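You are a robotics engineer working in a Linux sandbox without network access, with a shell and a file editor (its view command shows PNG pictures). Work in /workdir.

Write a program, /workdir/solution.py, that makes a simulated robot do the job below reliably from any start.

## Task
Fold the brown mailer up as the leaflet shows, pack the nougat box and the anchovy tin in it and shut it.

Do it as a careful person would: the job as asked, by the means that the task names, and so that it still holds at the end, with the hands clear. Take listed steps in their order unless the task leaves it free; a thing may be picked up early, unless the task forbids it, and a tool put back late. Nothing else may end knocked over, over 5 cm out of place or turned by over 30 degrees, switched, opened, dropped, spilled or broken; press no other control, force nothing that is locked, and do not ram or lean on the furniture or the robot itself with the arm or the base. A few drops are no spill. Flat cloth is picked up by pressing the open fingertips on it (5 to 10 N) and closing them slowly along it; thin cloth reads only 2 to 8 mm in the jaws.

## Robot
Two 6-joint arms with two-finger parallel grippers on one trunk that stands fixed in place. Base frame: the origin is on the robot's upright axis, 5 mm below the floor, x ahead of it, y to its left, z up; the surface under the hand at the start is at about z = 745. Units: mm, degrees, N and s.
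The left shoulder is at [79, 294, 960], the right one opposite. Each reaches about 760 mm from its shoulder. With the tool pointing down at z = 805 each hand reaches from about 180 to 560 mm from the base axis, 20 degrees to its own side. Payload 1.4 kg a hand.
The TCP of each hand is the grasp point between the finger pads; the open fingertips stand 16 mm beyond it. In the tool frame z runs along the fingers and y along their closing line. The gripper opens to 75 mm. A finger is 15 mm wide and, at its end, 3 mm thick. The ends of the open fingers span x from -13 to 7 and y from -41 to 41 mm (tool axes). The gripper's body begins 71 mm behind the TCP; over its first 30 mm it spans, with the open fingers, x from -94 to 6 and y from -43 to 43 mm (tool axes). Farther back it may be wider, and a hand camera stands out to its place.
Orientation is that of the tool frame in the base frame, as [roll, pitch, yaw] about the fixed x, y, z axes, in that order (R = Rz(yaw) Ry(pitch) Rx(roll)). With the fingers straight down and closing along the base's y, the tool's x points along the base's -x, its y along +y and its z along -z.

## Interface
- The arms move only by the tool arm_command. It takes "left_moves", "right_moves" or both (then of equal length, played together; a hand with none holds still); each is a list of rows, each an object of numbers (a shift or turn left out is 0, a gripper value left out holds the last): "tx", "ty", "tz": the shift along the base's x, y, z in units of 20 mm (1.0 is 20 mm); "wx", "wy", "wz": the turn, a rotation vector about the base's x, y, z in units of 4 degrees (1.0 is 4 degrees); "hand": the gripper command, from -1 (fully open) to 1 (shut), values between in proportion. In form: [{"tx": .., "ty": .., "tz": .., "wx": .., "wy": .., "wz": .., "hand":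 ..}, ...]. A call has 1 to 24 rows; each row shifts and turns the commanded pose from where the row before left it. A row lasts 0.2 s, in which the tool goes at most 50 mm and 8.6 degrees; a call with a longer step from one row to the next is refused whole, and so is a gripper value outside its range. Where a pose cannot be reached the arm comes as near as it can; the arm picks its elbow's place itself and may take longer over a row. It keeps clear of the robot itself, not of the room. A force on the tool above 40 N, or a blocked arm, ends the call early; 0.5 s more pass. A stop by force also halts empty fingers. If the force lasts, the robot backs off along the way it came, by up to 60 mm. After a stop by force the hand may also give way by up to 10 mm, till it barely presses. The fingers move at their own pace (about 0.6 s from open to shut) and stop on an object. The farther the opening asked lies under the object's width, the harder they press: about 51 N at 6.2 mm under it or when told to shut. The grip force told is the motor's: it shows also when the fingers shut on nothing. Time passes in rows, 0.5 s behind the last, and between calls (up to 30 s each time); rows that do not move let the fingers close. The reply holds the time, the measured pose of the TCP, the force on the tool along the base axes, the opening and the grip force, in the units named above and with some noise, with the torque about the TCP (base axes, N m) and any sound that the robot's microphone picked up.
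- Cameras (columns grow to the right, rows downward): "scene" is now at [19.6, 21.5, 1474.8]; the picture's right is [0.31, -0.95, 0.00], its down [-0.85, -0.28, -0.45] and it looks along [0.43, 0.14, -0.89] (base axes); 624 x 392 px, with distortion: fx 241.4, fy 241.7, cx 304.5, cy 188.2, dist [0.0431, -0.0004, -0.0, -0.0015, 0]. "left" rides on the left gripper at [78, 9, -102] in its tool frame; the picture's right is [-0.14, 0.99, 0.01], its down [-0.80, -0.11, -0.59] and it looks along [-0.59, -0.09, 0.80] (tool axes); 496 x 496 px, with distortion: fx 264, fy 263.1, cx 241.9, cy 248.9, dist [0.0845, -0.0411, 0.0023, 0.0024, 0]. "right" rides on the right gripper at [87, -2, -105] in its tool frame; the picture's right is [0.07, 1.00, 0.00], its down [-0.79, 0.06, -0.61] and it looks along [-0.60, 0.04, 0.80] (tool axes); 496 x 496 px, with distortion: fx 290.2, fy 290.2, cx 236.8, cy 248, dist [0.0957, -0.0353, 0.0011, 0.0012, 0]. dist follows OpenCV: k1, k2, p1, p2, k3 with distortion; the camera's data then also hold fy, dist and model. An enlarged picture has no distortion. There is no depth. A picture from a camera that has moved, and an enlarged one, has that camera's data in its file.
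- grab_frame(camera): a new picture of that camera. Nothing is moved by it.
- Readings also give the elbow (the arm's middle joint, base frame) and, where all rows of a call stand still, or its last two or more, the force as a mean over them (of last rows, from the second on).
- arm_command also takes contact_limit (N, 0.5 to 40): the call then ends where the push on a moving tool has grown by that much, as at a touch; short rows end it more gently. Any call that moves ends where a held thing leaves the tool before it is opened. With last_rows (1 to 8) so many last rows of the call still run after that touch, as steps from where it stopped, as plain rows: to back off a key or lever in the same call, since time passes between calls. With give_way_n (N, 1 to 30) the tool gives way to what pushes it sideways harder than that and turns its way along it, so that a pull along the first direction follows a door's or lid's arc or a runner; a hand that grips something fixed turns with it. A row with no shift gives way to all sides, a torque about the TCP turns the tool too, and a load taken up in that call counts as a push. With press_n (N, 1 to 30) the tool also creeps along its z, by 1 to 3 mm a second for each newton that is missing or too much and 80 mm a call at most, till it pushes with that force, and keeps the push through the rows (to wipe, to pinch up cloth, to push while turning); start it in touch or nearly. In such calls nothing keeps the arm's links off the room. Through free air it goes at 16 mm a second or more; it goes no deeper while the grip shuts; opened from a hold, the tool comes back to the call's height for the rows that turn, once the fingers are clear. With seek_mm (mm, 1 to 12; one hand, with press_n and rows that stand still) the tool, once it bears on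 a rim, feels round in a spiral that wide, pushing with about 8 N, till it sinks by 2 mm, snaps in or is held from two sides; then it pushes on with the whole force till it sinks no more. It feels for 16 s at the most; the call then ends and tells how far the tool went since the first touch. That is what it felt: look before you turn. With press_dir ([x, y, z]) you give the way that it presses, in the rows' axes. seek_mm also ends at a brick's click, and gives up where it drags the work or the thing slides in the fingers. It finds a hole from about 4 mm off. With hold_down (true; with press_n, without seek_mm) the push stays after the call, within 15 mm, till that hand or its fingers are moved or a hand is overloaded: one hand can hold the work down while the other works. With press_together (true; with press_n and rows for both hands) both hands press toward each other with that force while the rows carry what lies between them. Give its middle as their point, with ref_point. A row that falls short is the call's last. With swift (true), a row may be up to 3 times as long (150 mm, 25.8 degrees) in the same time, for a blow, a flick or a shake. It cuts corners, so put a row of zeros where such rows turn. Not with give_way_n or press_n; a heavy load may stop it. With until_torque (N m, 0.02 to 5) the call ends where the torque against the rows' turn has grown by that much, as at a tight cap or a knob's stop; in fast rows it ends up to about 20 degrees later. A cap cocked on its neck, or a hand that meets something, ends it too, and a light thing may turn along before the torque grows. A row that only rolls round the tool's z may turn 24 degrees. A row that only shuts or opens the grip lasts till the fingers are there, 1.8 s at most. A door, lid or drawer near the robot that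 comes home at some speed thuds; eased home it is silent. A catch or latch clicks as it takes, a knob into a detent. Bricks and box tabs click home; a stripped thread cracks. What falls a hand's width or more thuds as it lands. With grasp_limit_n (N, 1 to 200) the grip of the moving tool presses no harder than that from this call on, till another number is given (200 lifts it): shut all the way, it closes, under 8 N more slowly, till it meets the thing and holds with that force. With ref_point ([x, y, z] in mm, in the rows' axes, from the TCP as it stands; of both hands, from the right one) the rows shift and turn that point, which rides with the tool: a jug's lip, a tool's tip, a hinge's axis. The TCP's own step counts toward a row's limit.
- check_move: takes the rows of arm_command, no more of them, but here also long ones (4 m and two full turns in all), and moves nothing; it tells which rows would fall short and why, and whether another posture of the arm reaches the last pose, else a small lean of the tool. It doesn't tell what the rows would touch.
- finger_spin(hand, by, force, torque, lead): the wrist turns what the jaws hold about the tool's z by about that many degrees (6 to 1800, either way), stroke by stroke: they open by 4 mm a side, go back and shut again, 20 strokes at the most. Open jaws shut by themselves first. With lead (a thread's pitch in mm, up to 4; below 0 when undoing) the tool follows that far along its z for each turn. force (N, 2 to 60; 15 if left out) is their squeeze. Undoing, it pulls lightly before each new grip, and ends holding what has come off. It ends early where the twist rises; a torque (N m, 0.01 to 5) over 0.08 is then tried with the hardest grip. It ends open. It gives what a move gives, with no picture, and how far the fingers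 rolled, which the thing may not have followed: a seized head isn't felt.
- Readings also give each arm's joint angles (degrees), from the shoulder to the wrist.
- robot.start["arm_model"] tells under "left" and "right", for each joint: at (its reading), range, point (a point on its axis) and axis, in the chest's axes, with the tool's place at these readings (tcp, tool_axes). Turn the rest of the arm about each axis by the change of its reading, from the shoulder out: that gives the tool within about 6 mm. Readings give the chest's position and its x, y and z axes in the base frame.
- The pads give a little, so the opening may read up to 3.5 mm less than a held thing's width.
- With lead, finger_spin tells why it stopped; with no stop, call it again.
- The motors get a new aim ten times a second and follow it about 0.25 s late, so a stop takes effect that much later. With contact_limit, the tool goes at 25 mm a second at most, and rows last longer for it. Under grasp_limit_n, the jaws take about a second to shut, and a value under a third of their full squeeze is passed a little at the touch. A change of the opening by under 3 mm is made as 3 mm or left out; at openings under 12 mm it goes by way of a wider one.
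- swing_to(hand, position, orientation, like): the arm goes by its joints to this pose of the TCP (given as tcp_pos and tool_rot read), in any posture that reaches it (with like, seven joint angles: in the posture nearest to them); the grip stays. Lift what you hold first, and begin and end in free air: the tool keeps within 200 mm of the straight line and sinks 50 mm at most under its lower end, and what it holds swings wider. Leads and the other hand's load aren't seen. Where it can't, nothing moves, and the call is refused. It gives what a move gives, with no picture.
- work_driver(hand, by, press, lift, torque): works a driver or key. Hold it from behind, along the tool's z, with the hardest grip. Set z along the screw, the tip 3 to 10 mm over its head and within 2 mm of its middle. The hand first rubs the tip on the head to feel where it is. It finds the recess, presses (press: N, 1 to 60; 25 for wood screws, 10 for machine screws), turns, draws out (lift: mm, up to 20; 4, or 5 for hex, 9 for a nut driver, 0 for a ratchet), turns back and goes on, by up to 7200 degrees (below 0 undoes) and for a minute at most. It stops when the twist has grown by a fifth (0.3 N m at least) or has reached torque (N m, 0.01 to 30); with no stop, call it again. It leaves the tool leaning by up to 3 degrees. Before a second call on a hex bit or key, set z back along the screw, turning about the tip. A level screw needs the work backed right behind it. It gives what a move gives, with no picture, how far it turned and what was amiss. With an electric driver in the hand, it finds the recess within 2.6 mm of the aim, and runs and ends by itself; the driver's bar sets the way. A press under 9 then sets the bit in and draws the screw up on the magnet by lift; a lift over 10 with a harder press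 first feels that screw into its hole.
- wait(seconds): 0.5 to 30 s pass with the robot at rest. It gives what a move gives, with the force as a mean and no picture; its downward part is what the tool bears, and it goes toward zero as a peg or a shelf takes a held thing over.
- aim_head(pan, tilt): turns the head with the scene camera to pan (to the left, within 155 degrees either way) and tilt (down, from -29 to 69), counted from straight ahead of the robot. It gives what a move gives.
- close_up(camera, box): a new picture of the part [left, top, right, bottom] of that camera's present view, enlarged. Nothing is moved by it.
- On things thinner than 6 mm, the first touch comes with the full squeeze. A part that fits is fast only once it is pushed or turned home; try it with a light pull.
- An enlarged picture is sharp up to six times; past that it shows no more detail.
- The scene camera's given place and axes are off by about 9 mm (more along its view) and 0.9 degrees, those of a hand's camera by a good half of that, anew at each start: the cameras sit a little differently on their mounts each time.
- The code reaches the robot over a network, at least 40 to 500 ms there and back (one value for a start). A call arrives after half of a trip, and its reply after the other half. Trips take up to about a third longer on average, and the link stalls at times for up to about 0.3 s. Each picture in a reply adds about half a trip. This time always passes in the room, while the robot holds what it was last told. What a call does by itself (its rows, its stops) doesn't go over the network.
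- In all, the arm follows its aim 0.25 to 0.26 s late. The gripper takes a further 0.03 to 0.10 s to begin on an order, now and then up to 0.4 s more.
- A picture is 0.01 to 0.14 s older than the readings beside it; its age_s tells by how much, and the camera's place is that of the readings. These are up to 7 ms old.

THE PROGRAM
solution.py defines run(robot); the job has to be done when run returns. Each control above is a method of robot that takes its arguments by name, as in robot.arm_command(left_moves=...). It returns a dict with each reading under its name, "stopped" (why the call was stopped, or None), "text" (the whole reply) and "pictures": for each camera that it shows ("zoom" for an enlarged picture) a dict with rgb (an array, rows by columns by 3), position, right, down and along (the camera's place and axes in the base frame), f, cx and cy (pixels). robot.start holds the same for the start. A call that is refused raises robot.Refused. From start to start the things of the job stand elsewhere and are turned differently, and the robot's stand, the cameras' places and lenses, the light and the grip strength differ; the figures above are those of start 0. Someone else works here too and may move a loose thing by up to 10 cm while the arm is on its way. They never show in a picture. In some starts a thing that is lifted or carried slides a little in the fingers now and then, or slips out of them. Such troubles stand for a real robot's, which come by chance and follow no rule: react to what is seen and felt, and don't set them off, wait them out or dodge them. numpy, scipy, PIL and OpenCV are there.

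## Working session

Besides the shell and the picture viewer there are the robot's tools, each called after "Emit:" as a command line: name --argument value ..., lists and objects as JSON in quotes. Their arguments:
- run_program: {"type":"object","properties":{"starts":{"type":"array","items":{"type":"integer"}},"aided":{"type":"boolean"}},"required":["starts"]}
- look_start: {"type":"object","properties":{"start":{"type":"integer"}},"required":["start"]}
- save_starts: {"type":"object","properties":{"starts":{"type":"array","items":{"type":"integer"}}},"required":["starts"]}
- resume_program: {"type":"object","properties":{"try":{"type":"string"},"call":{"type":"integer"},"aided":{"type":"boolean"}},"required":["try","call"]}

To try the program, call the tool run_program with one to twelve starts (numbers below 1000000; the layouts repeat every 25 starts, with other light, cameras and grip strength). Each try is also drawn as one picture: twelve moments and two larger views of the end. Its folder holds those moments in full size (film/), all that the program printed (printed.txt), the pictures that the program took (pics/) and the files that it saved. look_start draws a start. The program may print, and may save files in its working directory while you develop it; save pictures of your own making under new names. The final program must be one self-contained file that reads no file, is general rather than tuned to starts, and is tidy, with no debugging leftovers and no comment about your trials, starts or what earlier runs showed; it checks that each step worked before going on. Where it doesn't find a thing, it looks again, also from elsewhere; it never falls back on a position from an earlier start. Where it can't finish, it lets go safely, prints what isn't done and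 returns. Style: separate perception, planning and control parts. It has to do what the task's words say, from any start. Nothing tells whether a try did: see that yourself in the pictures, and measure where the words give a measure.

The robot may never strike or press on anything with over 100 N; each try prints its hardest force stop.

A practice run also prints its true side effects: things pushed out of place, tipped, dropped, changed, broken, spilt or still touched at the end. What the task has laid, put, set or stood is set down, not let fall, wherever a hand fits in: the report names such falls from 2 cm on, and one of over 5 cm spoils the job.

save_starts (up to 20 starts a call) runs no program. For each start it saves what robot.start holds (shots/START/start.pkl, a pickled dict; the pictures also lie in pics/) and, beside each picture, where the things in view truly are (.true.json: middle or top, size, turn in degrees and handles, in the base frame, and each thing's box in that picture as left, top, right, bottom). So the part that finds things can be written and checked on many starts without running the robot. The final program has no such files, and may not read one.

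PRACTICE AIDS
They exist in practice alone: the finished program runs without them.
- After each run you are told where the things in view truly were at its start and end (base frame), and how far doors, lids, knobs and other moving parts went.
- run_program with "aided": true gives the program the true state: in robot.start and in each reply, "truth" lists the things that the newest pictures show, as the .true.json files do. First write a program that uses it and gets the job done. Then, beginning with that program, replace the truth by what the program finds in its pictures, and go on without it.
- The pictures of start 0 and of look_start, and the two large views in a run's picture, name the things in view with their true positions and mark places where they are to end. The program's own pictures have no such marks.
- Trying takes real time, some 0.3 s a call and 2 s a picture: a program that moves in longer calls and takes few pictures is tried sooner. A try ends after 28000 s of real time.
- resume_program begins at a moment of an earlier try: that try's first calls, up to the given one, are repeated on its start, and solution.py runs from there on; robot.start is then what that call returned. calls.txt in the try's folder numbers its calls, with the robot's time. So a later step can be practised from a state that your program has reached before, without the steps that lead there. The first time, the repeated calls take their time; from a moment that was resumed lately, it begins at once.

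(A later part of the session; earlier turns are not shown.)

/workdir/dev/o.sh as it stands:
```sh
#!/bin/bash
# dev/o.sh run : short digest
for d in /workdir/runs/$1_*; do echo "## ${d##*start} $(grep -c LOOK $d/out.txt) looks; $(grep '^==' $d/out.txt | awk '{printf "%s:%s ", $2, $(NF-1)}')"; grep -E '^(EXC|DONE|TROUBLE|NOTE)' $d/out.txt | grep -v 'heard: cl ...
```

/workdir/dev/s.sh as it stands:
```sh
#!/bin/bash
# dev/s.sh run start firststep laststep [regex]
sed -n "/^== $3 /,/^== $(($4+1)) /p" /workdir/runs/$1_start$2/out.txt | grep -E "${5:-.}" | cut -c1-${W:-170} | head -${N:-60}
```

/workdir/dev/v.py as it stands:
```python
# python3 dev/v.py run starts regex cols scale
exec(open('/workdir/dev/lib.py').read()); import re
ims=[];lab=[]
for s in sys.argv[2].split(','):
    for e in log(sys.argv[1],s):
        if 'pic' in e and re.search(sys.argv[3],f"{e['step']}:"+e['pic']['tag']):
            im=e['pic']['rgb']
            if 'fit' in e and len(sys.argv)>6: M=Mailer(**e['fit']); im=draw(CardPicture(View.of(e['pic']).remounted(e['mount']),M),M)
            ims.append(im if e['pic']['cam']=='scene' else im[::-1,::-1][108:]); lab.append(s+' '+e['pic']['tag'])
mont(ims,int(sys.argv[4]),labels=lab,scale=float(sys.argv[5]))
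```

Emit:
run_program --starts '[5022,4713,2305,4919,6011,6118]' --aided true

```text
start 5022: the program ran to its end; ended at 1471 s after 766 calls; force stops 0; side effects: none; picture: runs/088_start5022/film.png
truly, at the start (base frame, mm): brown mailer middle [469.0, 74.0, 739.0], turned -76.0 degrees; nougat box middle [436.0, -301.0, 746.0], turned -117.0 degrees; brown mailer inside top [472.0, 75.0, 740.0], turned -76.0 degrees; anchovy tin middle [401.0, 414.0, 748.0], turned 98.0 degrees; brown mailer left front ear middle [361.0, 165.0, 739.0], turned to -0.0 degrees (shut 90.0, open 0.0); brown mailer left inner wall middle [424.0, 260.0, 739.0], turned to 0.0 degrees (shut 90.0, open 0.0); brown mailer left wall top middle [431.0, 228.0, 739.0], turned to 0.0 degrees (shut 90.0, open 0.0); brown mailer left outer wall middle [439.0, 195.0, 739.0], turned to -0.0 degrees (shut 90.0, open 0.0); brown mailer front wall middle [387.0, 54.0, 739.0], turned to 0.0 degrees (shut 90.0, open 0.0); brown mailer left back ear middle [523.0, 204.0, 739.0], turned to 0.0 degrees (shut 90.0, open 0.0); brown mailer back wall middle [551.0, 94.0, 739.0], turned to -0.0 degrees (shut 90.0, open 0.0); brown mailer left lid wing middle [607.0, 215.0, 739.0], turned to 0.0 degrees (shut 90.0, open 0.0); brown mailer right front ear middle [414.0, -56.0, 739.0], turned to -0.0 degrees (shut 90.0, open 0.0); brown mailer right outer wall middle [498.0, -46.0, 739.0], turned to -0.0 degrees (shut 90.0, open 0.0); brown mailer lid middle [631.0, 114.0, 739.0], turned to -0.0 degrees (shut 90.0, open 0.0); brown mailer right back ear middle [576.0, -17.0, 739.0], turned to -0.0 degrees (shut 90.0, open 0.0)
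truly, at the end (base frame, mm): brown mailer left wall top middle [324.0, 10.0, 800.0], turned to 93.0 degrees (shut 90.0, open 0.0); brown mailer front wall middle [415.0, -43.0, 769.0], turned to 89.2 degrees (shut 90.0, open 0.0); brown mailer tuck flap middle [415.0, -40.0, 768.0], turned to 88.2 degrees (shut 90.0, open 0.0); brown mailer left lid wing middle [335.0, 11.0, 776.0], turned to 97.8 degrees (shut 90.0, open 0.0); brown mailer left outer wall middle [321.0, 10.0, 770.0], turned to 89.6 degrees (shut 90.0, open 0.0); brown mailer left inner wall middle [328.0, 10.0, 770.0], turned to 86.4 degrees (shut 90.0, open 0.0); brown mailer lid middle [414.0, 12.0, 798.0], turned to 91.3 degrees (shut 90.0, open 0.0); brown mailer left back ear middle [324.0, 40.0, 768.0], turned to 89.5 degrees (shut 90.0, open 0.0); brown mailer back wall middle [413.0, 65.0, 770.0], turned to 91.2 degrees (shut 90.0, open 0.0); brown mailer right front ear middle [505.0, -18.0, 768.0], turned to 89.5 degrees (shut 90.0, open 0.0); brown mailer right wall top middle [504.0, 13.0, 800.0], turned to 92.2 degrees (shut 90.0, open 0.0); brown mailer right lid wing middle [493.0, 13.0, 776.0], turned to 98.4 degrees (shut 90.0, open 0.0); brown mailer right inner wall middle [500.0, 13.0, 770.0], turned to 87.1 degrees (shut 90.0, open 0.0); brown mailer right outer wall middle [508.0, 13.0, 770.0], turned to 89.6 degrees (shut 90.0, open 0.0)
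truly, parts that move: brown mailer left front ear turns from 90 (shut) to 0 (open) degrees: -0 at the start, -78.6 to 148.4 on the way, 89.5 at the end; brown mailer left inner wall turns from 90 (shut) to 0 (open) degrees: 0 at the start, 0 to 108.8 on the way, 86.4 at the end; brown mailer left wall top turns from 90 (shut) to 0 (open) degrees: 0 at the start, 0 to 99.3 on the way, 93 at the end; brown mailer left outer wall turns from 90 (shut) to 0 (open) degrees: -0 at the start, -0 to 90.4 on the way, 89.6 at the end; brown mailer front wall turns from 90 (shut) to 0 (open) degrees: 0 at the start, 0 to 161.1 on the way, 89.2 at the end; brown mailer left back ear turns from 90 (shut) to 0 (open) degrees: 0 at the start, -75.1 to 149.6 on the way, 89.5 at the end; brown mailer back wall turns from 90 (shut) to 0 (open) degrees: -0 at the start, -0 to 160.1 on the way, 91.2 at the end; brown mailer left lid wing turns from 90 (shut) to 0 (open) degrees: 0 at the start, 0 to 167.8 on the way, 97.8 at the end

start 4713: the program ran to its end; ended at 1729 s after 857 calls; force stops 0; side effects: none; picture: runs/088_start4713/film.png
truly, at the start (base frame, mm): brown mailer middle [470.0, 102.0, 736.0], turned 143.0 degrees; nougat box middle [298.0, -346.0, 743.0], turned 99.0 degrees; brown mailer inside top [468.0, 99.0, 737.0], turned 143.0 degrees; anchovy tin middle [515.0, 331.0, 744.0], turned 19.0 degrees; brown mailer tuck flap middle [322.0, -95.0, 736.0], turned to -0.0 degrees (shut 90.0, open 0.0); brown mailer lid middle [370.0, -32.0, 736.0], turned to -0.0 degrees (shut 90.0, open 0.0); brown mailer right lid wing middle [286.0, 30.0, 736.0], turned to 0.0 degrees (shut 90.0, open 0.0); brown mailer left lid wing middle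 [453.0, -95.0, 736.0], turned to 0.0 degrees (shut 90.0, open 0.0); brown mailer back wall middle [419.0, 34.0, 736.0], turned to -0.0 degrees (shut 90.0, open 0.0); brown mailer right back ear middle [329.0, 104.0, 736.0], turned to -0.0 degrees (shut 90.0, open 0.0); brown mailer left back ear middle [511.0, -32.0, 736.0], turned to 0.0 degrees (shut 90.0, open 0.0); brown mailer right outer wall middle [371.0, 177.0, 736.0], turned to -0.0 degrees (shut 90.0, open 0.0); brown mailer left outer wall middle [569.0, 28.0, 736.0], turned to -0.0 degrees (shut 90.0, open 0.0); brown mailer right wall top middle [344.0, 197.0, 736.0], turned to 0.0 degrees (shut 90.0, open 0.0); brown mailer left wall top middle [597.0, 8.0, 736.0], turned to 0.0 degrees (shut 90.0, open 0.0); brown mailer right inner wall middle [317.0, 217.0, 736.0], turned to 0.0 degrees (shut 90.0, open 0.0)
truly, at the end (base frame, mm): brown mailer left front ear middle [332.0, -25.0, 765.0], turned to 89.5 degrees (shut 90.0, open 0.0); brown mailer left wall top middle [332.0, 6.0, 797.0], turned to 92.8 degrees (shut 90.0, open 0.0); brown mailer front wall middle [422.0, -48.0, 766.0], turned to 89.4 degrees (shut 90.0, open 0.0); brown mailer tuck flap middle [422.0, -45.0, 765.0], turned to 88.1 degrees (shut 90.0, open 0.0); mailer leaflet middle [511.0, -433.0, 867.0], turned -119.0 degrees; brown mailer left lid wing middle [340.0, 7.0, 772.0], turned to 89.9 degrees (shut 90.0, open 0.0); brown mailer left outer wall middle [328.0, 6.0, 766.0], turned to 89.6 degrees (shut 90.0, open 0.0); brown mailer left inner wall middle [335.0, 6.0, 766.0], turned to 86.5 degrees (shut 90.0, open 0.0); brown mailer lid middle [422.0, 7.0, 794.0], turned to 91.5 degrees (shut 90.0, open 0.0); brown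 mailer right front ear middle [512.0, -24.0, 765.0], turned to 89.5 degrees (shut 90.0, open 0.0); brown mailer right wall top middle [512.0, 7.0, 797.0], turned to 90.6 degrees (shut 90.0, open 0.0); brown mailer back wall middle [421.0, 60.0, 766.0], turned to 91.0 degrees (shut 90.0, open 0.0); brown mailer right lid wing middle [502.0, 8.0, 772.0], turned to 93.3 degrees (shut 90.0, open 0.0); brown mailer right inner wall middle [508.0, 7.0, 767.0], turned to 88.7 degrees (shut 90.0, open 0.0); brown mailer right outer wall middle [515.0, 7.0, 766.0], turned to 89.5 degrees (shut 90.0, open 0.0)
truly, parts that move: brown mailer tuck flap turns from 90 (shut) to 0 (open) degrees: -0 at the start, -12.1 to 118.1 on the way, 88.1 at the end; brown mailer lid turns from 90 (shut) to 0 (open) degrees: -0 at the start, -100.2 to 91.5 on the way, 91.5 at the end; brown mailer right lid wing turns from 90 (shut) to 0 (open) degrees: 0 at the start, 0 to 159.8 on the way, 93.3 at the end; brown mailer left lid wing turns from 90 (shut) to 0 (open) degrees: 0 at the start, 0 to 154.1 on the way, 89.9 at the end; brown mailer back wall turns from 90 (shut) to 0 (open) degrees: -0 at the start, -0 to 158.5 on the way, 91 at the end; brown mailer right back ear turns from 90 (shut) to 0 (open) degrees: -0 at the start, -70.1 to 150.4 on the way, 89.5 at the end; brown mailer left back ear turns from 90 (shut) to 0 (open) degrees: 0 at the start, -70.1 to 148.6 on the way, 89.5 at the end; brown mailer right outer wall turns from 90 (shut) to 0 (open) degrees: -0 at the start, -0.1 to 90.4 on the way, 89.5 at the end

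start 2305: the program ran to its end; ended at 1364 s after 774 calls; force stops 0; side effects: none; picture: runs/088_start2305/film.png
truly, at the start (base frame, mm): brown mailer middle [450.0, -121.0, 748.0], turned -107.0 degrees; nougat box middle [595.0, 168.0, 755.0], turned 126.0 degrees; brown mailer inside top [454.0, -122.0, 750.0], turned -107.0 degrees; anchovy tin middle [374.0, -380.0, 756.0], turned -35.0 degrees; brown mailer right front ear middle [337.0, -205.0, 748.0], turned to -0.0 degrees (shut 90.0, open 0.0); brown mailer right inner wall middle [394.0, -304.0, 748.0], turned to 0.0 degrees (shut 90.0, open 0.0); brown mailer right wall top middle [404.0, -272.0, 748.0], turned to 0.0 degrees (shut 90.0, open 0.0); brown mailer right outer wall middle [414.0, -239.0, 748.0], turned to -0.0 degrees (shut 90.0, open 0.0); brown mailer front wall middle [370.0, -96.0, 748.0], turned to 0.0 degrees (shut 90.0, open 0.0); brown mailer right back ear middle [496.0, -254.0, 748.0], turned to -0.0 degrees (shut 90.0, open 0.0); piston middle [388.0, 671.0, 771.0], turned -46.0 degrees; brown mailer back wall middle [531.0, -146.0, 748.0], turned to -0.0 degrees (shut 90.0, open 0.0); brown mailer right lid wing middle [580.0, -270.0, 748.0], turned to 0.0 degrees (shut 90.0, open 0.0); steel barrel middle [528.0, 643.0, 792.0], turned -44.0 degrees; brown mailer left front ear middle [404.0, 12.0, 748.0], turned to -0.0 degrees (shut 90.0, open 0.0); brown mailer left outer wall middle [487.0, -2.0, 748.0], turned to -0.0 degrees (shut 90.0, open 0.0)
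truly, at the end (base frame, mm): brown mailer left wall top middle [339.0, 3.0, 809.0], turned to 92.8 degrees (shut 90.0, open 0.0); brown mailer front wall middle [430.0, -51.0, 778.0], turned to 89.3 degrees (shut 90.0, open 0.0); brown mailer tuck flap middle [430.0, -48.0, 777.0], turned to 88.2 degrees (shut 90.0, open 0.0); brown mailer left lid wing middle [348.0, 4.0, 784.0], turned to 91.1 degrees (shut 90.0, open 0.0); brown mailer left outer wall middle [336.0, 3.0, 779.0], turned to 89.6 degrees (shut 90.0, open 0.0); brown mailer left inner wall middle [343.0, 3.0, 779.0], turned to 86.6 degrees (shut 90.0, open 0.0); brown mailer lid middle [429.0, 3.0, 807.0], turned to 91.4 degrees (shut 90.0, open 0.0); brown mailer right front ear middle [520.0, -27.0, 778.0], turned to 89.5 degrees (shut 90.0, open 0.0); brown mailer right wall top middle [520.0, 3.0, 809.0], turned to 91.0 degrees (shut 90.0, open 0.0); brown mailer right lid wing middle [510.0, 4.0, 784.0], turned to 94.9 degrees (shut 90.0, open 0.0); brown mailer back wall middle [429.0, 56.0, 779.0], turned to 91.1 degrees (shut 90.0, open 0.0); brown mailer right inner wall middle [516.0, 3.0, 779.0], turned to 88.3 degrees (shut 90.0, open 0.0); brown mailer right outer wall middle [523.0, 3.0, 779.0], turned to 89.5 degrees (shut 90.0, open 0.0); piston middle [388.0, 671.0, 771.0], turned -46.0 degrees; steel barrel middle [528.0, 643.0, 792.0], turned -44.0 degrees
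truly, parts that move: brown mailer right front ear turns from 90 (shut) to 0 (open) degrees: -0 at the start, -74.4 to 148.1 on the way, 89.5 at the end; brown mailer right inner wall turns from 90 (shut) to 0 (open) degrees: 0 at the start, 0 to 110.8 on the way, 88.3 at the end; brown mailer right wall top turns from 90 (shut) to 0 (open) degrees: 0 at the start, 0 to 98.6 on the way, 91 at the end; brown mailer right outer wall turns from 90 (shut) to 0 (open) degrees: -0 at the start, -0 to 90.4 on the way, 89.5 at the end; brown mailer front wall turns from 90 (shut) to 0 (open) degrees: 0 at the start, 0 to 159.9 on the way, 89.3 at the end; brown mailer right back ear turns from 90 (shut) to 0 (open) degrees: -0 at the start, -74.4 to 145.9 on the way, 89.5 at the end; brown mailer back wall turns from 90 (shut) to 0 (open) degrees: -0 at the start, -0 to 159.8 on the way, 91.1 at the end; brown mailer right lid wing turns from 90 (shut) to 0 (open) degrees: 0 at the start, -0.8 to 163.1 on the way, 94.9 at the end

start 4919: the program ran to its end; ended at 1517 s after 797 calls; force stops 0; side effects: none; picture: runs/088_start4919/film.png
truly, at the start (base frame, mm): brown mailer middle [410.0, -26.0, 736.0], turned -75.0 degrees; nougat box middle [436.0, 301.0, 743.0], turned -85.0 degrees; brown mailer inside top [413.0, -25.0, 737.0], turned -75.0 degrees; anchovy tin middle [386.0, -321.0, 744.0], turned -35.0 degrees; brown mailer left inner wall middle [359.0, 158.0, 736.0], turned to 0.0 degrees (shut 90.0, open 0.0); brown mailer left wall top middle [368.0, 126.0, 736.0], turned to 0.0 degrees (shut 90.0, open 0.0); brown mailer right front ear middle [360.0, -158.0, 736.0], turned to -0.0 degrees (shut 90.0, open 0.0); brown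 mailer left outer wall middle [377.0, 93.0, 736.0], turned to -0.0 degrees (shut 90.0, open 0.0); brown mailer right outer wall middle [442.0, -146.0, 736.0], turned to -0.0 degrees (shut 90.0, open 0.0); brown mailer right wall top middle [451.0, -178.0, 736.0], turned to -0.0 degrees (shut 90.0, open 0.0); brown mailer left back ear middle [459.0, 105.0, 736.0], turned to 0.0 degrees (shut 90.0, open 0.0); brown mailer left front ear middle [299.0, 61.0, 736.0], turned to -0.0 degrees (shut 90.0, open 0.0); brown mailer right inner wall middle [460.0, -210.0, 736.0], turned to 0.0 degrees (shut 90.0, open 0.0); brown mailer front wall middle [328.0, -49.0, 736.0], turned to 0.0 degrees (shut 90.0, open 0.0); brown mailer right back ear middle [520.0, -114.0, 736.0], turned to -0.0 degrees (shut 90.0, open 0.0); brown mailer left lid wing middle [544.0, 119.0, 736.0], turned to 0.0 degrees (shut 90.0, open 0.0)
truly, at the end (base frame, mm): brown mailer left wall top middle [330.0, 7.0, 796.0], turned to 93.1 degrees (shut 90.0, open 0.0); brown mailer front wall middle [422.0, -45.0, 766.0], turned to 89.4 degrees (shut 90.0, open 0.0); brown mailer tuck flap middle [422.0, -42.0, 765.0], turned to 88.1 degrees (shut 90.0, open 0.0); brown mailer left lid wing middle [338.0, 8.0, 772.0], turned to 89.4 degrees (shut 90.0, open 0.0); brown mailer left outer wall middle [327.0, 7.0, 766.0], turned to 89.6 degrees (shut 90.0, open 0.0); brown mailer left inner wall middle [334.0, 7.0, 766.0], turned to 86.2 degrees (shut 90.0, open 0.0); brown mailer lid middle [421.0, 9.0, 794.0], turned to 91.5 degrees (shut 90.0, open 0.0); brown mailer left back ear middle [330.0, 37.0, 764.0], turned to 89.5 degrees (shut 90.0, open 0.0); steel barrel middle [311.0, 654.0, 779.0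], turned -138.0 degrees; brown mailer right front ear middle [511.0, -20.0, 765.0], turned to 89.5 degrees (shut 90.0, open 0.0); brown mailer right wall top middle [511.0, 11.0, 796.0], turned to 92.3 degrees (shut 90.0, open 0.0); mailer leaflet middle [593.0, -426.0, 867.0], turned -108.0 degrees; brown mailer back wall middle [419.0, 62.0, 766.0], turned to 91.0 degrees (shut 90.0, open 0.0); brown mailer right lid wing middle [503.0, 12.0, 772.0], turned to 89.0 degrees (shut 90.0, open 0.0); brown mailer right inner wall middle [507.0, 11.0, 766.0], turned to 87.0 degrees (shut 90.0, open 0.0); brown mailer right outer wall middle [514.0, 11.0, 766.0], turned to 89.6 degrees (shut 90.0, open 0.0)
truly, parts that move: brown mailer left inner wall turns from 90 (shut) to 0 (open) degrees: 0 at the start, 0 to 99.2 on the way, 86.2 at the end; brown mailer left wall top turns from 90 (shut) to 0 (open) degrees: 0 at the start, 0 to 99.7 on the way, 93.1 at the end; brown mailer right front ear turns from 90 (shut) to 0 (open) degrees: -0 at the start, -74.4 to 148.7 on the way, 89.5 at the end; brown mailer left outer wall turns from 90 (shut) to 0 (open) degrees: -0 at the start, -0 to 90.4 on the way, 89.6 at the end; brown mailer right outer wall turns from 90 (shut) to 0 (open) degrees: -0 at the start, -0 to 90.4 on the way, 89.6 at the end; brown mailer right wall top turns from 90 (shut) to 0 (open) degrees: -0 at the start, -0.1 to 99.4 on the way, 92.3 at the end; brown mailer left back ear turns from 90 (shut) to 0 (open) degrees: 0 at the start, -70.6 to 142 on the way, 89.5 at the end; brown mailer left front ear turns from 90 (shut) to 0 (open) degrees: -0 at the start, -74.4 to 147.2 on the way, 89.5 at the end

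start 6011: the program ran to its end; ended at 1531 s after 790 calls; force stops 0; side effects: none; picture: runs/088_start6011/film.png
truly, at the start (base frame, mm): brown mailer middle [428.0, -39.0, 740.0], turned -106.0 degrees; nougat box middle [328.0, -423.0, 747.0], turned 108.0 degrees; brown mailer inside top [432.0, -40.0, 742.0], turned -106.0 degrees; anchovy tin middle [599.0, 254.0, 749.0], turned 134.0 degrees; brown mailer right inner wall middle [377.0, -223.0, 740.0], turned to 0.0 degrees (shut 90.0, open 0.0); brown mailer right wall top middle [386.0, -191.0, 740.0], turned to 0.0 degrees (shut 90.0, open 0.0); piston middle [393.0, 679.0, 762.0], turned -108.0 degrees; brown mailer right outer wall middle [395.0, -158.0, 740.0], turned to -0.0 degrees (shut 90.0, open 0.0); brown mailer right front ear middle [318.0, -126.0, 740.0], turned to -0.0 degrees (shut 90.0, open 0.0); brown mailer right back ear middle [478.0, -170.0, 740.0], turned to -0.0 degrees (shut 90.0, open 0.0); steel barrel middle [522.0, 717.0, 789.0], turned -110.0 degrees; brown mailer front wall middle [347.0, -16.0, 740.0], turned to 0.0 degrees (shut 90.0, open 0.0); brown mailer right lid wing middle [562.0, -184.0, 740.0], turned to 0.0 degrees (shut 90.0, open 0.0); brown mailer back wall middle [510.0, -61.0, 740.0], turned to -0.0 degrees (shut 90.0, open 0.0); brown mailer lid middle [589.0, -83.0, 740.0], turned to -0.0 degrees (shut 90.0, open 0.0); brown mailer left front ear middle [378.0, 93.0, 740.0], turned to -0.0 degrees (shut 90.0, open 0.0)
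truly, at the end (base frame, mm): brown mailer left wall top middle [321.0, 6.0, 801.0], turned to 92.7 degrees (shut 90.0, open 0.0); brown mailer front wall middle [411.0, -49.0, 771.0], turned to 89.2 degrees (shut 90.0, open 0.0); brown mailer tuck flap middle [411.0, -46.0, 770.0], turned to 88.2 degrees (shut 90.0, open 0.0); brown mailer left lid wing middle [330.0, 7.0, 777.0], turned to 92.1 degrees (shut 90.0, open 0.0); brown mailer left outer wall middle [318.0, 6.0, 771.0], turned to 89.6 degrees (shut 90.0, open 0.0); brown mailer left inner wall middle [325.0, 6.0, 771.0], turned to 86.6 degrees (shut 90.0, open 0.0); brown mailer lid middle [411.0, 6.0, 799.0], turned to 91.3 degrees (shut 90.0, open 0.0); brown mailer right front ear middle [501.0, -25.0, 770.0], turned to 89.5 degrees (shut 90.0, open 0.0); brown mailer right wall top middle [502.0, 5.0, 801.0], turned to 92.7 degrees (shut 90.0, open 0.0); brown mailer right lid wing middle [494.0, 6.0, 777.0], turned to 89.0 degrees (shut 90.0, open 0.0); brown mailer back wall middle [412.0, 59.0, 771.0], turned to 91.2 degrees (shut 90.0, open 0.0); brown mailer right inner wall middle [498.0, 5.0, 771.0], turned to 86.6 degrees (shut 90.0, open 0.0); brown mailer right outer wall middle [505.0, 5.0, 771.0], turned to 89.6 degrees (shut 90.0, open 0.0); piston middle [393.0, 679.0, 762.0], turned -108.0 degrees; mailer leaflet middle [621.0, -482.0, 872.0], turned -118.0 degrees
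truly, parts that move: brown mailer right inner wall turns from 90 (shut) to 0 (open) degrees: 0 at the start, 0 to 109.3 on the way, 86.6 at the end; brown mailer right wall top turns from 90 (shut) to 0 (open) degrees: 0 at the start, 0 to 99.4 on the way, 92.7 at the end; brown mailer right outer wall turns from 90 (shut) to 0 (open) degrees: -0 at the start, -0 to 90.4 on the way, 89.6 at the end; brown mailer right front ear turns from 90 (shut) to 0 (open) degrees: -0 at the start, -72.9 to 148 on the way, 89.5 at the end; brown mailer right back ear turns from 90 (shut) to 0 (open) degrees: -0 at the start, -76.1 to 146 on the way, 89.5 at the end; brown mailer front wall turns from 90 (shut) to 0 (open) degrees: 0 at the start, 0 to 159.4 on the way, 89.2 at the end; brown mailer right lid wing turns from 90 (shut) to 0 (open) degrees: 0 at the start, 0 to 156.6 on the way, 89 at the end; brown mailer back wall turns from 90 (shut) to 0 (open) degrees: -0 at the start, -0 to 160.4 on the way, 91.2 at the end

start 6118: the program ran to its end; ended at 1167 s after 583 calls; force stops 0; side effects: none; picture: runs/088_start6118/film.png
truly, at the start (base frame, mm): brown mailer middle [464.0, 137.0, 747.0], turned -78.0 degrees; nougat box middle [536.0, 508.0, 754.0], turned 24.0 degrees; brown mailer inside top [468.0, 138.0, 749.0], turned -78.0 degrees; anchovy tin middle [457.0, -228.0, 756.0], turned -164.0 degrees; brown mailer left front ear middle [359.0, 231.0, 747.0], turned to -0.0 degrees (shut 90.0, open 0.0); brown mailer left outer wall middle [439.0, 258.0, 747.0], turned to -0.0 degrees (shut 90.0, open 0.0); brown mailer front wall middle [382.0, 120.0, 747.0], turned to 0.0 degrees (shut 90.0, open 0.0); brown mailer left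 wall top middle [432.0, 291.0, 747.0], turned to 0.0 degrees (shut 90.0, open 0.0); brown mailer left inner wall middle [425.0, 324.0, 747.0], turned to 0.0 degrees (shut 90.0, open 0.0); brown mailer right front ear middle [406.0, 8.0, 747.0], turned to -0.0 degrees (shut 90.0, open 0.0); brown mailer left back ear middle [522.0, 265.0, 747.0], turned to 0.0 degrees (shut 90.0, open 0.0); brown mailer back wall middle [547.0, 154.0, 747.0], turned to -0.0 degrees (shut 90.0, open 0.0); brown mailer right outer wall middle [489.0, 15.0, 747.0], turned to -0.0 degrees (shut 90.0, open 0.0); brown mailer right wall top middle [496.0, -18.0, 747.0], turned to -0.0 degrees (shut 90.0, open 0.0); brown mailer right inner wall middle [503.0, -50.0, 747.0], turned to 0.0 degrees (shut 90.0, open 0.0); brown mailer left lid wing middle [607.0, 273.0, 747.0], turned to 0.0 degrees (shut 90.0, open 0.0)
truly, at the end (base frame, mm): brown mailer middle [465.0, 58.0, 747.0], turned -84.0 degrees; nougat box middle [536.0, 525.0, 754.0], turned 1.0 degrees; brown mailer inside top [469.0, 58.0, 749.0], turned -84.0 degrees; anchovy tin middle [466.0, -392.0, 756.0], turned -179.0 degrees; brown mailer left inner wall middle [445.0, 248.0, 748.0], turned to -0.0 degrees (shut 90.0, open 0.0); brown mailer left wall top middle [448.0, 215.0, 748.0], turned to 0.0 degrees (shut 90.0, open 0.0); brown mailer right inner wall middle [484.0, -133.0, 747.0], turned to -0.0 degrees (shut 90.0, open 0.0); brown mailer right front ear middle [442.0, -38.0, 778.0], turned to 84.2 degrees (shut 90.0, open 0.0); brown mailer left front ear middle [423.0, 145.0, 778.0], turned to 86.1 degrees (shut 90.0, open 0.0); brown mailer right wall top middle [481.0, -99.0, 747.0], turned to 0.0 degrees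 (shut 90.0, open 0.0); brown mailer left outer wall middle [452.0, 181.0, 748.0], turned to 0.4 degrees (shut 90.0, open 0.0); brown mailer right outer wall middle [477.0, -66.0, 747.0], turned to -0.0 degrees (shut 90.0, open 0.0); brown mailer left lid wing middle [548.0, 171.0, 850.0], turned to 0.1 degrees (shut 90.0, open 0.0); brown mailer left back ear middle [489.0, 154.0, 779.0], turned to 81.2 degrees (shut 90.0, open 0.0); brown mailer right back ear middle [508.0, -29.0, 779.0], turned to 88.4 degrees (shut 90.0, open 0.0); brown mailer right lid wing middle [569.0, -36.0, 850.0], turned to 0.0 degrees (shut 90.0, open 0.0)
truly, parts that move: brown mailer left front ear turns from 90 (shut) to 0 (open) degrees: -0 at the start, -75.3 to 147.2 on the way, 86.1 at the end; brown mailer left outer wall turns from 90 (shut) to 0 (open) degrees: -0 at the start, -0.1 to 0.7 on the way, 0.4 at the end; brown mailer front wall turns from 90 (shut) to 0 (open) degrees: 0 at the start, 0 to 160.1 on the way, 85.4 at the end; brown mailer left wall top turns from 90 (shut) to 0 (open) degrees: 0 at the start, -0.1 to 0 on the way, 0 at the end; brown mailer left inner wall turns from 90 (shut) to 0 (open) degrees: 0 at the start, 0 to 0 on the way, -0 at the end; brown mailer right front ear turns from 90 (shut) to 0 (open) degrees: -0 at the start, -75.3 to 146.2 on the way, 84.2 at the end; brown mailer left back ear turns from 90 (shut) to 0 (open) degrees: 0 at the start, -26.6 to 138.4 on the way, 81.2 at the end; brown mailer back wall turns from 90 (shut) to 0 (open) degrees: -0 at the start, -0 to 146 on the way, 82.4 at the end
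```

```bash
cd /workdir; dev/o.sh 088 5 | grep -v "held thing" | cut -c1-150; N=45 dev/s.sh 088 6118 4 6 | cut -c1-150
```

```text
## 2305 26 looks; 0:t0 1:t121 2:t227 3:t349 4:t462 5:t600 6:t801 7:t924 8:t1045 9:t1124 10:t1186 11:t1242 12:t1299 
NOTE 405 ['the left forearm leant on something, up to 4 N'] ['fold_ear', 'push_round']
NOTE 406 ['the left forearm leant on something, up to 5 N'] ['fold_ear', 'push_round']
NOTE 407 ['the left forearm leant on something, up to 5 N'] ['fold_ear', 'push_round']
NOTE 408 ['the left forearm leant on something, up to 5 N'] ['fold_ear', 'push_round']
NOTE 409 ['the left forearm leant on something, up to 5 N'] ['fold_ear', 'push_round']
## 4713 30 looks; 0:t0 1:t146 2:t266 3:t424 4:t547 5:t704 6:t931 7:t1097 8:t1254 9:t1339 10:t1407 11:t1593 12:t1655 
DONE
## 4919 28 looks; 0:t0 1:t133 2:t249 3:t353 4:t471 5:t614 6:t871 7:t1027 8:t1176 9:t1259 10:t1324 11:t1389 12:t1448 
DONE
## 5022 27 looks; 0:t0 1:t132 2:t257 3:t344 4:t464 5:t608 6:t817 7:t1001 8:t1133 9:t1214 10:t1279 11:t1337 12:t1402 
DONE
## 6011 28 looks; 0:t0 1:t134 2:t246 3:t350 4:t467 5:t614 6:t827 7:t984 8:t1135 9:t1217 10:t1282 11:t1402 12:t1462 
DONE
## 6118 27 looks; 0:t0 1:t132 2:t288 3:t379 4:t497 5:t649 6:t852 
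TROUBLE the jaws do not hold the packet
NOTE 353 ['the right forearm leant on something, up to 5 N'] ['push_back_wall', 'push_round']
EXC Trouble('it did not take') ['<lambda>:1802', 'roll_in:2089', 'achieve:1827']
== 4 raise the back wall #288 t497 cpu18
. stroke 57.1 9.8 #293 t514 l e[-3 4 -1] F[0 0 -24] w56.6 | 458 84 -1 fw=95 t=16
. stroke 56.7 7.8 #299 t530 l e[-3 4 -2] F[0 0 -24] w55.6 | 458 85 -1 t=29
. stroke 55.4 8.4 #305 t545 l e[-2 6 -2] F[0 0 -24] w51.2 | 458 86 -1 t=50
LOOK #310 t555 q0.98 460 80 -2 (+2 -5 +0 -1) t=29(24)
. lifted #322 t593 l e[3 4 1] F[0 0 0] w40.3 | 458 79 0 bw=42 fw=84 lfe=-42 rfe=-38 t=-0
. pushed #352 t629 l e[7 12 -2] F[-3 -10 -17] w0.0 | 458 78 0 bw=146 lbe=-27 l=-56 rbe=-27 t=-2
NOTE 353 ['the right forearm leant on something, up to 5 N'] ['push_back_wall', 'push_round']
. sprung #354 t632 l e[2 2 0] F[0 0 0] w0.0 | 458 78 0 bw=82 lbe=-12 l=-30 rbe=-12
LOOK #359 t643 q0.88 459 73 -1 (+1 -5 +0 -1) fw=83 bw=83 l=-32(-30) t=2(-2) lbe=-14(-12) rfe=-38 rbe=-12
== 5 fold in the ears #360 t649 cpu24
LOOK #369 t675 q0.97 458 42 -90 (+2 -5 +0 -1) fw=90 bw=76
. pushed #398 t717 l e[-1 1 0] F[-1 0 -1] w0.0 | 457 47 -89 bw=74 fw=86 lfe=147
. pushed #423 t751 l e[1 1 -2] F[2 0 0] w0.0 | 457 47 -89 bw=54 lbe=138 lfe=87 rbe=-8
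LOOK #428 t762 q0.98 458 43 -90 (+1 -4 +0 -1) fw=86 bw=63 lfe=88 lbe=81
. pushed #457 t805 r e[-1 -2 0] F[0 1 -1] w0.0 | 457 47 -89 bw=62 lbe=81 rfe=144
. pushed #482 t838 r e[1 0 -1] F[0 0 0] w0.0 | 457 47 -89 bw=66 rbe=150 rfe=85
LOOK #487 t850 q0.99 459 42 -90 (+1 -5 +0 -1) bw=67 rfe=86 rbe=89
== 6 roll in the right side #488 t852 cpu27
. upright #493 t871 l e[-1 1 -2] F[0 0 -10] w2.2 | 459 50 -89 bw=88 lbe=89 rbe=89
LOOK #496 t879 q0.99 460 45 -90 (+1 -5 +0 -1) bw=84 t=0
. upright #501 t898 l e[-3 2 -3] F[0 0 -10] w2.2 | 460 53 -88
LOOK #504 t906 q0.98 462 48 -89 (+2 -5 +0 -1) t=6
. upright #509 t925 l e[-2 1 -2] F[0 0 -10] w2.2 | 462 56 -87
LOOK #512 t933 q0.99 463 51 -88 (+1 -5 +0 -1)
. upright #517 t952 l e[-2 1 -3] F[0 0 -10] w2.2 | 463 60 -86
LOOK #520 t960 q0.99 465 55 -87 (+2 -5 +0 -1)
LOOK #527 t980 q0.99 456 40 -90 (+1 -5 +0 -1) bw=82
. upright #532 t999 l e[-2 -1 -2] F[0 0 -10] w2.2 | 456 46 -88
LOOK #535 t1007 q0.99 457 41 -89 (+1 -5 +0 -1) bw=84
. upright #540 t1026 l e[-3 0 -3] F[0 0 -10] w2.2 | 457 47 -88
LOOK #543 t1034 q0.98 459 43 -88 (+2 -4 +0 -1)
. upright #548 t1053 l e[-3 0 -3] F[0 0 -10] w2.2 | 459 49 -87
LOOK #551 t1060 q0.98 460 45 -88 (+1 -4 +0 -1)
. upright #556 t1079 l e[-1 0 -2] F[0 0 -10] w2.2 | 460 51 -86
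LOOK #559 t1086 q0.99 461 46 -87 (+1 -5 +0 -1)
. upright #564 t1106 l e[-2 1 -3] F[0 0 -10] w2.2 | 462 54 -86
LOOK #567 t1113 q0.99 463 49 -87 (+1 -5 +0 -1)
. upright #572 t1132 l e[0 0 -3] F[0 0 -10] w2.2 | 463 56 -85
LOOK #575 t1140 q0.98 464 51 -86 (+1 -5 +0 -1)
. upright #580 t1159 l e[0 0 -2] F[0 0 -10] w2.2 | 464 58 -84
LOOK #583 t1166 q0.99 466 52 -85 (+1 -6 +0 -1)
EXC Trouble('it did not take') ['<lambda>:1802', 'roll_in:2089', 'achieve:1827']
```

```bash
cd /workdir && for d in runs/0{69,70,72,75,79,81,83,87,88}_*; do [ -f $d/out.txt ] && echo "${d##*/} $(sed -n '/^== 3/,/^== 5/p' $d/out.txt | grep -E 'pushed' | sed -E 's/.*t[0-9]+ [lr] //; s/w[0-9.]+( \| [-0-9]+ [-0-9]+ [-0-9]+)?//; s/ t=.*//; s/ rfe=.*//' | tr '\n' ';') $(sed -n '/^== 4/,/^== 5/p' $d/out.txt | grep LOOK | tail -1 | grep -o 'bw=[0-9]*')"; done | grep F | sed 's/_start/ /' | cut -c1-150; python3 dev/v.py 088 6118,4919 '^4:.*(pushed|sprung)' 3 0.85
```

```text
069 75 e[-2 -4 1] F[1 6 -12]  fw=161 lfe=-78;e[6 9 -3] F[-4 -9 -16]  bw=160 lbe=-75 l=-72 rbe=-75; bw=91
069 77 e[-3 -3 0] F[3 5 -9]  fw=160 lfe=-74;e[5 5 -4] F[-3 -10 -16]  bw=159 lbe=-71 l=-69 rbe=-71; bw=90
069 83 e[2 2 -1] F[-1 -1 0] ;e[1 -2 1] F[0 5 -9]  fw=160 lfe=-76;e[7 7 -4] F[-4 -9 -14]  bw=160 lbe=-74 l=-73 rbe=-74; bw=91
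069 84 e[-2 -2 1] F[1 3 -10]  fw=160 lfe=-76;e[7 6 -3] F[-4 -8 -13]  bw=160 lbe=-75 l=-72 rbe=-75; bw=91
069 85 e[-3 4 4] F[3 1 -9]  fw=160 lfe=-74;e[6 9 -4] F[-3 -10 -16]  bw=160 lbe=-76 l=-76 rbe=-76; bw=90
069 86 e[-3 -5 -1] F[4 7 -9]  fw=160 lfe=-74;e[8 8 -4] F[-4 -9 -16]  bw=160 lbe=-75 l=-71 rbe=-75; bw=92
069 89 e[0 1 -3] F[-1 -1 0] ;e[1 0 2] F[-2 4 -10]  fw=160 lfe=-75;e[5 11 -5] F[-3 -10 -15]  bw=160 lbe=-76 l=-74 rbe=-76; bw=92
069 90 e[3 -2 0] F[-3 5 -9]  fw=160 lfe=-73;e[6 6 -3] F[-3 -8 -12]  bw=160 lbe=-74 l=-71 rbe=-74; bw=91
070 92 e[0 -1 2] F[1 3 -10]  fw=160 lfe=-76;e[5 7 -3] F[-4 -8 -13]  bw=160 lbe=-73 l=-70 rbe=-73; bw=91
070 93 e[2 2 1] F[0 0 -1]  fw=48;e[-1 -1 1] F[-2 1 -10]  fw=160 lfe=-74;e[6 8 -4] F[-4 -9 -15]  bw=160 lbe=-73 l=-72 rbe=-73; bw=91
070 94 e[-2 -2 0] F[1 4 -10]  fw=160 lfe=-75;e[5 6 -5] F[-3 -8 -12]  bw=159 lbe=-71 l=-70 rbe=-71; bw=90
070 95 e[-2 -2 0] F[0 4 -9]  fw=160 lfe=-74;e[8 7 -5] F[-3 -9 -14]  bw=159 lbe=-73 l=-71 rbe=-73; bw=91
070 96 e[-4 -5 1] F[4 8 -12]  fw=161 lfe=-79;e[5 10 -5] F[-4 -9 -15]  bw=160 lbe=-74 l=-70 rbe=-74; bw=91
070 97 e[-3 -4 2] F[3 8 -12]  fw=161 lfe=-78;e[-1 -5 1] F[1 8 -12] ;e[-1 -3 2] F[0 4 -9] ;e[5 7 -3] F[-3 -9 -15]  bw=160 lbe=-75 l=-74 rbe=-75; bw=91
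070 98 e[0 -1 -3] F[-1 -1 0]  fw=48;e[-3 -6 -1] F[1 7 -9]  fw=160 lfe=-76;e[8 10 -4] F[-4 -9 -15]  bw=160 lbe=-76 l=-72 rbe=-76; bw=91
070 99 e[-2 -2 1] F[1 2 -11]  fw=160 lfe=-76;e[6 9 -4] F[-3 -9 -14]  bw=159 lbe=-73 l=-70 rbe=-73; bw=91
072 1103 e[3 3 1] F[0 1 -1] ;e[1 -3 -1] F[1 7 -9]  fw=160 lfe=-74;e[6 7 -4] F[-4 -8 -12]  bw=160 lbe=-73 l=-70 rbe=-73; bw=91
072 1206 e[1 0 -1] F[0 0 -1]  fw=47;e[3 9 5] F[-3 2 -11]  fw=158 lfe=-70;e[4 7 -4] F[-3 -8 -12]  bw=158 lbe=-70 l=-70 rbe=-70; bw=91
075 1103 e[-1 -1 0] F[-1 2 -10]  fw=160 lfe=-73;e[6 7 -4] F[-4 -8 -12]  bw=159 lbe=-73 l=-69 rbe=-73; bw=91
075 1206 e[2 2 1] F[0 0 -1]  fw=46;e[1 1 -1] F[0 0 -1]  fw=53;e[1 1 0] F[0 5 -9]  fw=160 lfe=-74;e[5 8 -5] F[-3 -8 -13]  bw=159 lbe=-71 l=-71 rbe=-71;
075 2000 e[-3 -4 1] F[3 7 -11]  fw=161 lfe=-77;e[7 5 -3] F[-4 -9 -14]  bw=159 lbe=-73 l=-71 rbe=-73; bw=91
075 2102 e[-1 -1 -1] F[0 3 -9]  fw=159 lfe=-71;e[3 4 -3] F[-3 -9 -15]  bw=159 lbe=-72 l=-71 rbe=-72; bw=90
075 2204 e[-3 -3 0] F[3 7 -10]  fw=160 lfe=-74;e[6 4 -1] F[-4 -9 -14]  bw=160 lbe=-75 l=-69 rbe=-75; bw=90
075 2305 e[-3 -4 -1] F[2 7 -10]  fw=160 lfe=-74;e[3 6 -3] F[-4 -9 -14]  bw=160 lbe=-75 l=-72 rbe=-75; bw=91
075 2408 e[2 2 0] F[0 0 0] ;e[0 -1 2] F[0 4 -9]  fw=160 lfe=-75;e[7 8 -4] F[-4 -8 -12]  bw=160 lbe=-74 l=-72 rbe=-74; bw=91
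075 2509 e[8 -2 0] F[-3 4 -11]  fw=159 lfe=-73;e[6 7 -3] F[-3 -8 -13]  bw=160 lbe=-74 l=-71 rbe=-74; bw=91
079 1206 e[-1 -1 -3] F[-1 0 -1]  fw=46;e[1 1 0] F[0 0 -1]  fw=54;e[1 -1 0] F[0 4 -10]  fw=160 lfe=-74;e[5 8 -4] F[-3 -8 -12]  bw=159 lbe=-71 l=-69 rbe
079 2000 e[2 2 0] F[0 0 -2]  fw=48;e[0 -2 1] F[0 4 -9]  fw=160 lfe=-75;e[6 5 -3] F[-3 -8 -13]  bw=160 lbe=-75 l=-74 rbe=-75; bw=91
079 2102 e[-1 -2 0] F[-1 5 -8]  fw=160 lfe=-74;e[5 4 -4] F[-3 -10 -16]  bw=158 lbe=-70 l=-70 rbe=-70; bw=89
079 2305 e[1 -2 0] F[1 4 -12]  fw=160 lfe=-74;e[4 4 -2] F[-3 -9 -14]  bw=160 lbe=-75 l=-70 rbe=-75; bw=92
079 77 e[-3 -8 -3] F[3 7 -9]  fw=160 lfe=-74;e[5 5 -4] F[-3 -10 -16]  bw=159 lbe=-72 l=-72 rbe=-72; bw=90
079 84 e[-3 -12 -3] F[3 8 -12]  fw=160 lfe=-76;e[7 7 -3] F[-3 -8 -13]  bw=160 lbe=-75 l=-70 rbe=-75; bw=91
079 92 e[1 -2 1] F[0 1 -10]  fw=160 lfe=-75;e[6 5 -2] F[-4 -8 -13]  bw=160 lbe=-74 l=-70 rbe=-74; bw=91
079 99 e[-2 -10 -1] F[3 8 -12]  fw=161 lfe=-77;e[-2 -4 1] F[0 6 -8]  lfe=-74;e[5 6 -3] F[-3 -9 -15]  bw=160 lbe=-73 l=-72 rbe=-73; bw=91
081 3011 e[-2 -2 -1] F[2 3 -10] ;e[6 8 -3] F[-4 -9 -16] ; bw=92
081 3114 e[-4 -9 0] F[3 8 -12] ;e[1 0 3] F[-1 3 -7] ;e[7 4 -2] F[-3 -8 -13] ; bw=91
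081 3215 e[-1 -1 1] F[0 2 -11] ;e[5 11 -4] F[-3 -9 -14] ; bw=91
081 3318 e[-2 -3 0] F[0 3 -10] ;e[6 8 -4] F[-4 -9 -14] ; bw=91
081 3420 e[-2 -2 0] F[1 5 -9] ;e[5 6 -3] F[-3 -9 -14] ; bw=91
081 3521 e[-3 -2 1] F[2 3 -11] ;e[1 4 -1] F[1 -8 -13] ; bw=91
081 84 e[-3 -3 1] F[3 4 -11] ;e[7 8 -4] F[-3 -9 -13] ; bw=91
081 99 e[-2 -2 1] F[0 3 -11] ;e[5 8 -4] F[-3 -9 -15] ; bw=91
083 4204 e[-1 -3 1] F[1 5 -11]  fw=160 lfe=-76;e[5 3 -1] F[-3 -8 -11]  bw=160 lbe=-75 l=-72 rbe=-75; bw=90
083 4713 e[-2 1 2] F[1 3 -10]  fw=160 lfe=-74;e[4 6 -5] F[-3 -9 -15]  bw=158 lbe=-70 l=-72 rbe=-70; bw=90
083 4919 e[-4 -5 -1] F[3 7 -10]  fw=160 lfe=-74;e[4 6 -4] F[-3 -8 -12]  bw=159 lbe=-71 l=-69 rbe=-71; bw=90
083 5022 e[2 1 -1] F[0 0 1]  fw=49;e[0 -3 2] F[-1 6 -11]  fw=161 lfe=-78;e[7 7 -2] F[-3 -9 -15]  bw=160 lbe=-76 l=-74 rbe=-76; bw=92
087 2000 e[-3 -9 -1] F[3 7 -10]  fw=160 lfe=-76;e[6 7 -3] F[-4 -9 -14]  bw=160 lbe=-74 l=-69 rbe=-74; bw=92
087 2305 e[-2 -2 0] F[2 5 -11]  fw=160 lfe=-74;e[6 6 -3] F[-3 -9 -15]  bw=160 lbe=-75 l=-70 rbe=-75; bw=92
087 4204 e[-3 -5 1] F[2 8 -11]  fw=160 lfe=-76;e[6 5 -2] F[-3 -8 -12]  bw=160 lbe=-75 l=-71 rbe=-75; bw=90
087 4713 e[-3 -4 1] F[3 5 -12]  fw=161 lfe=-77;e[4 4 -4] F[-3 -9 -13]  bw=158 lbe=-69 l=-70 rbe=-69; bw=90
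087 4919 e[0 0 0] F[0 2 -11]  fw=160 lfe=-75;e[4 7 -5] F[-3 -8 -12]  bw=159 lbe=-72 l=-71 rbe=-72; bw=91
087 5022 e[-4 -8 1] F[3 8 -12]  fw=161 lfe=-78;e[-1 -3 2] F[0 8 -11] ;e[6 4 -1] F[-3 -9 -14]  bw=160 lbe=-75 l=-75 rbe=-75; bw=92
088 2305 e[-2 -1 0] F[2 3 -11]  fw=160 lfe=-74;e[5 3 -2] F[-3 -9 -14]  bw=160 lbe=-74 l=-68 rbe=-74; bw=92
088 4713 e[-3 -1 1] F[2 1 -10]  fw=160 lfe=-76;e[5 6 -5] F[-3 -9 -14]  bw=158 lbe=-70 l=-71 rbe=-70; bw=90
088 4919 e[-3 -3 0] F[3 5 -10]  fw=160 lfe=-74;e[5 5 -4] F[-4 -8 -12]  bw=159 lbe=-71 l=-71 rbe=-71; bw=90
088 5022 e[-3 -4 2] F[2 7 -12]  fw=161 lfe=-79;e[5 7 -3] F[-3 -9 -15]  bw=160 lbe=-75 l=-76 rbe=-75; bw=91
088 6011 e[-3 -3 0] F[3 7 -9]  fw=159 lfe=-73;e[7 5 -2] F[-4 -9 -14]  bw=160 lbe=-76 l=-71 rbe=-76; bw=92
088 6118 e[-3 -3 0] F[2 3 -11]  fw=160 lfe=-75;e[7 12 -2] F[-3 -10 -17]  bw=146 lbe=-27 l=-56 rbe=-27; bw=83
```

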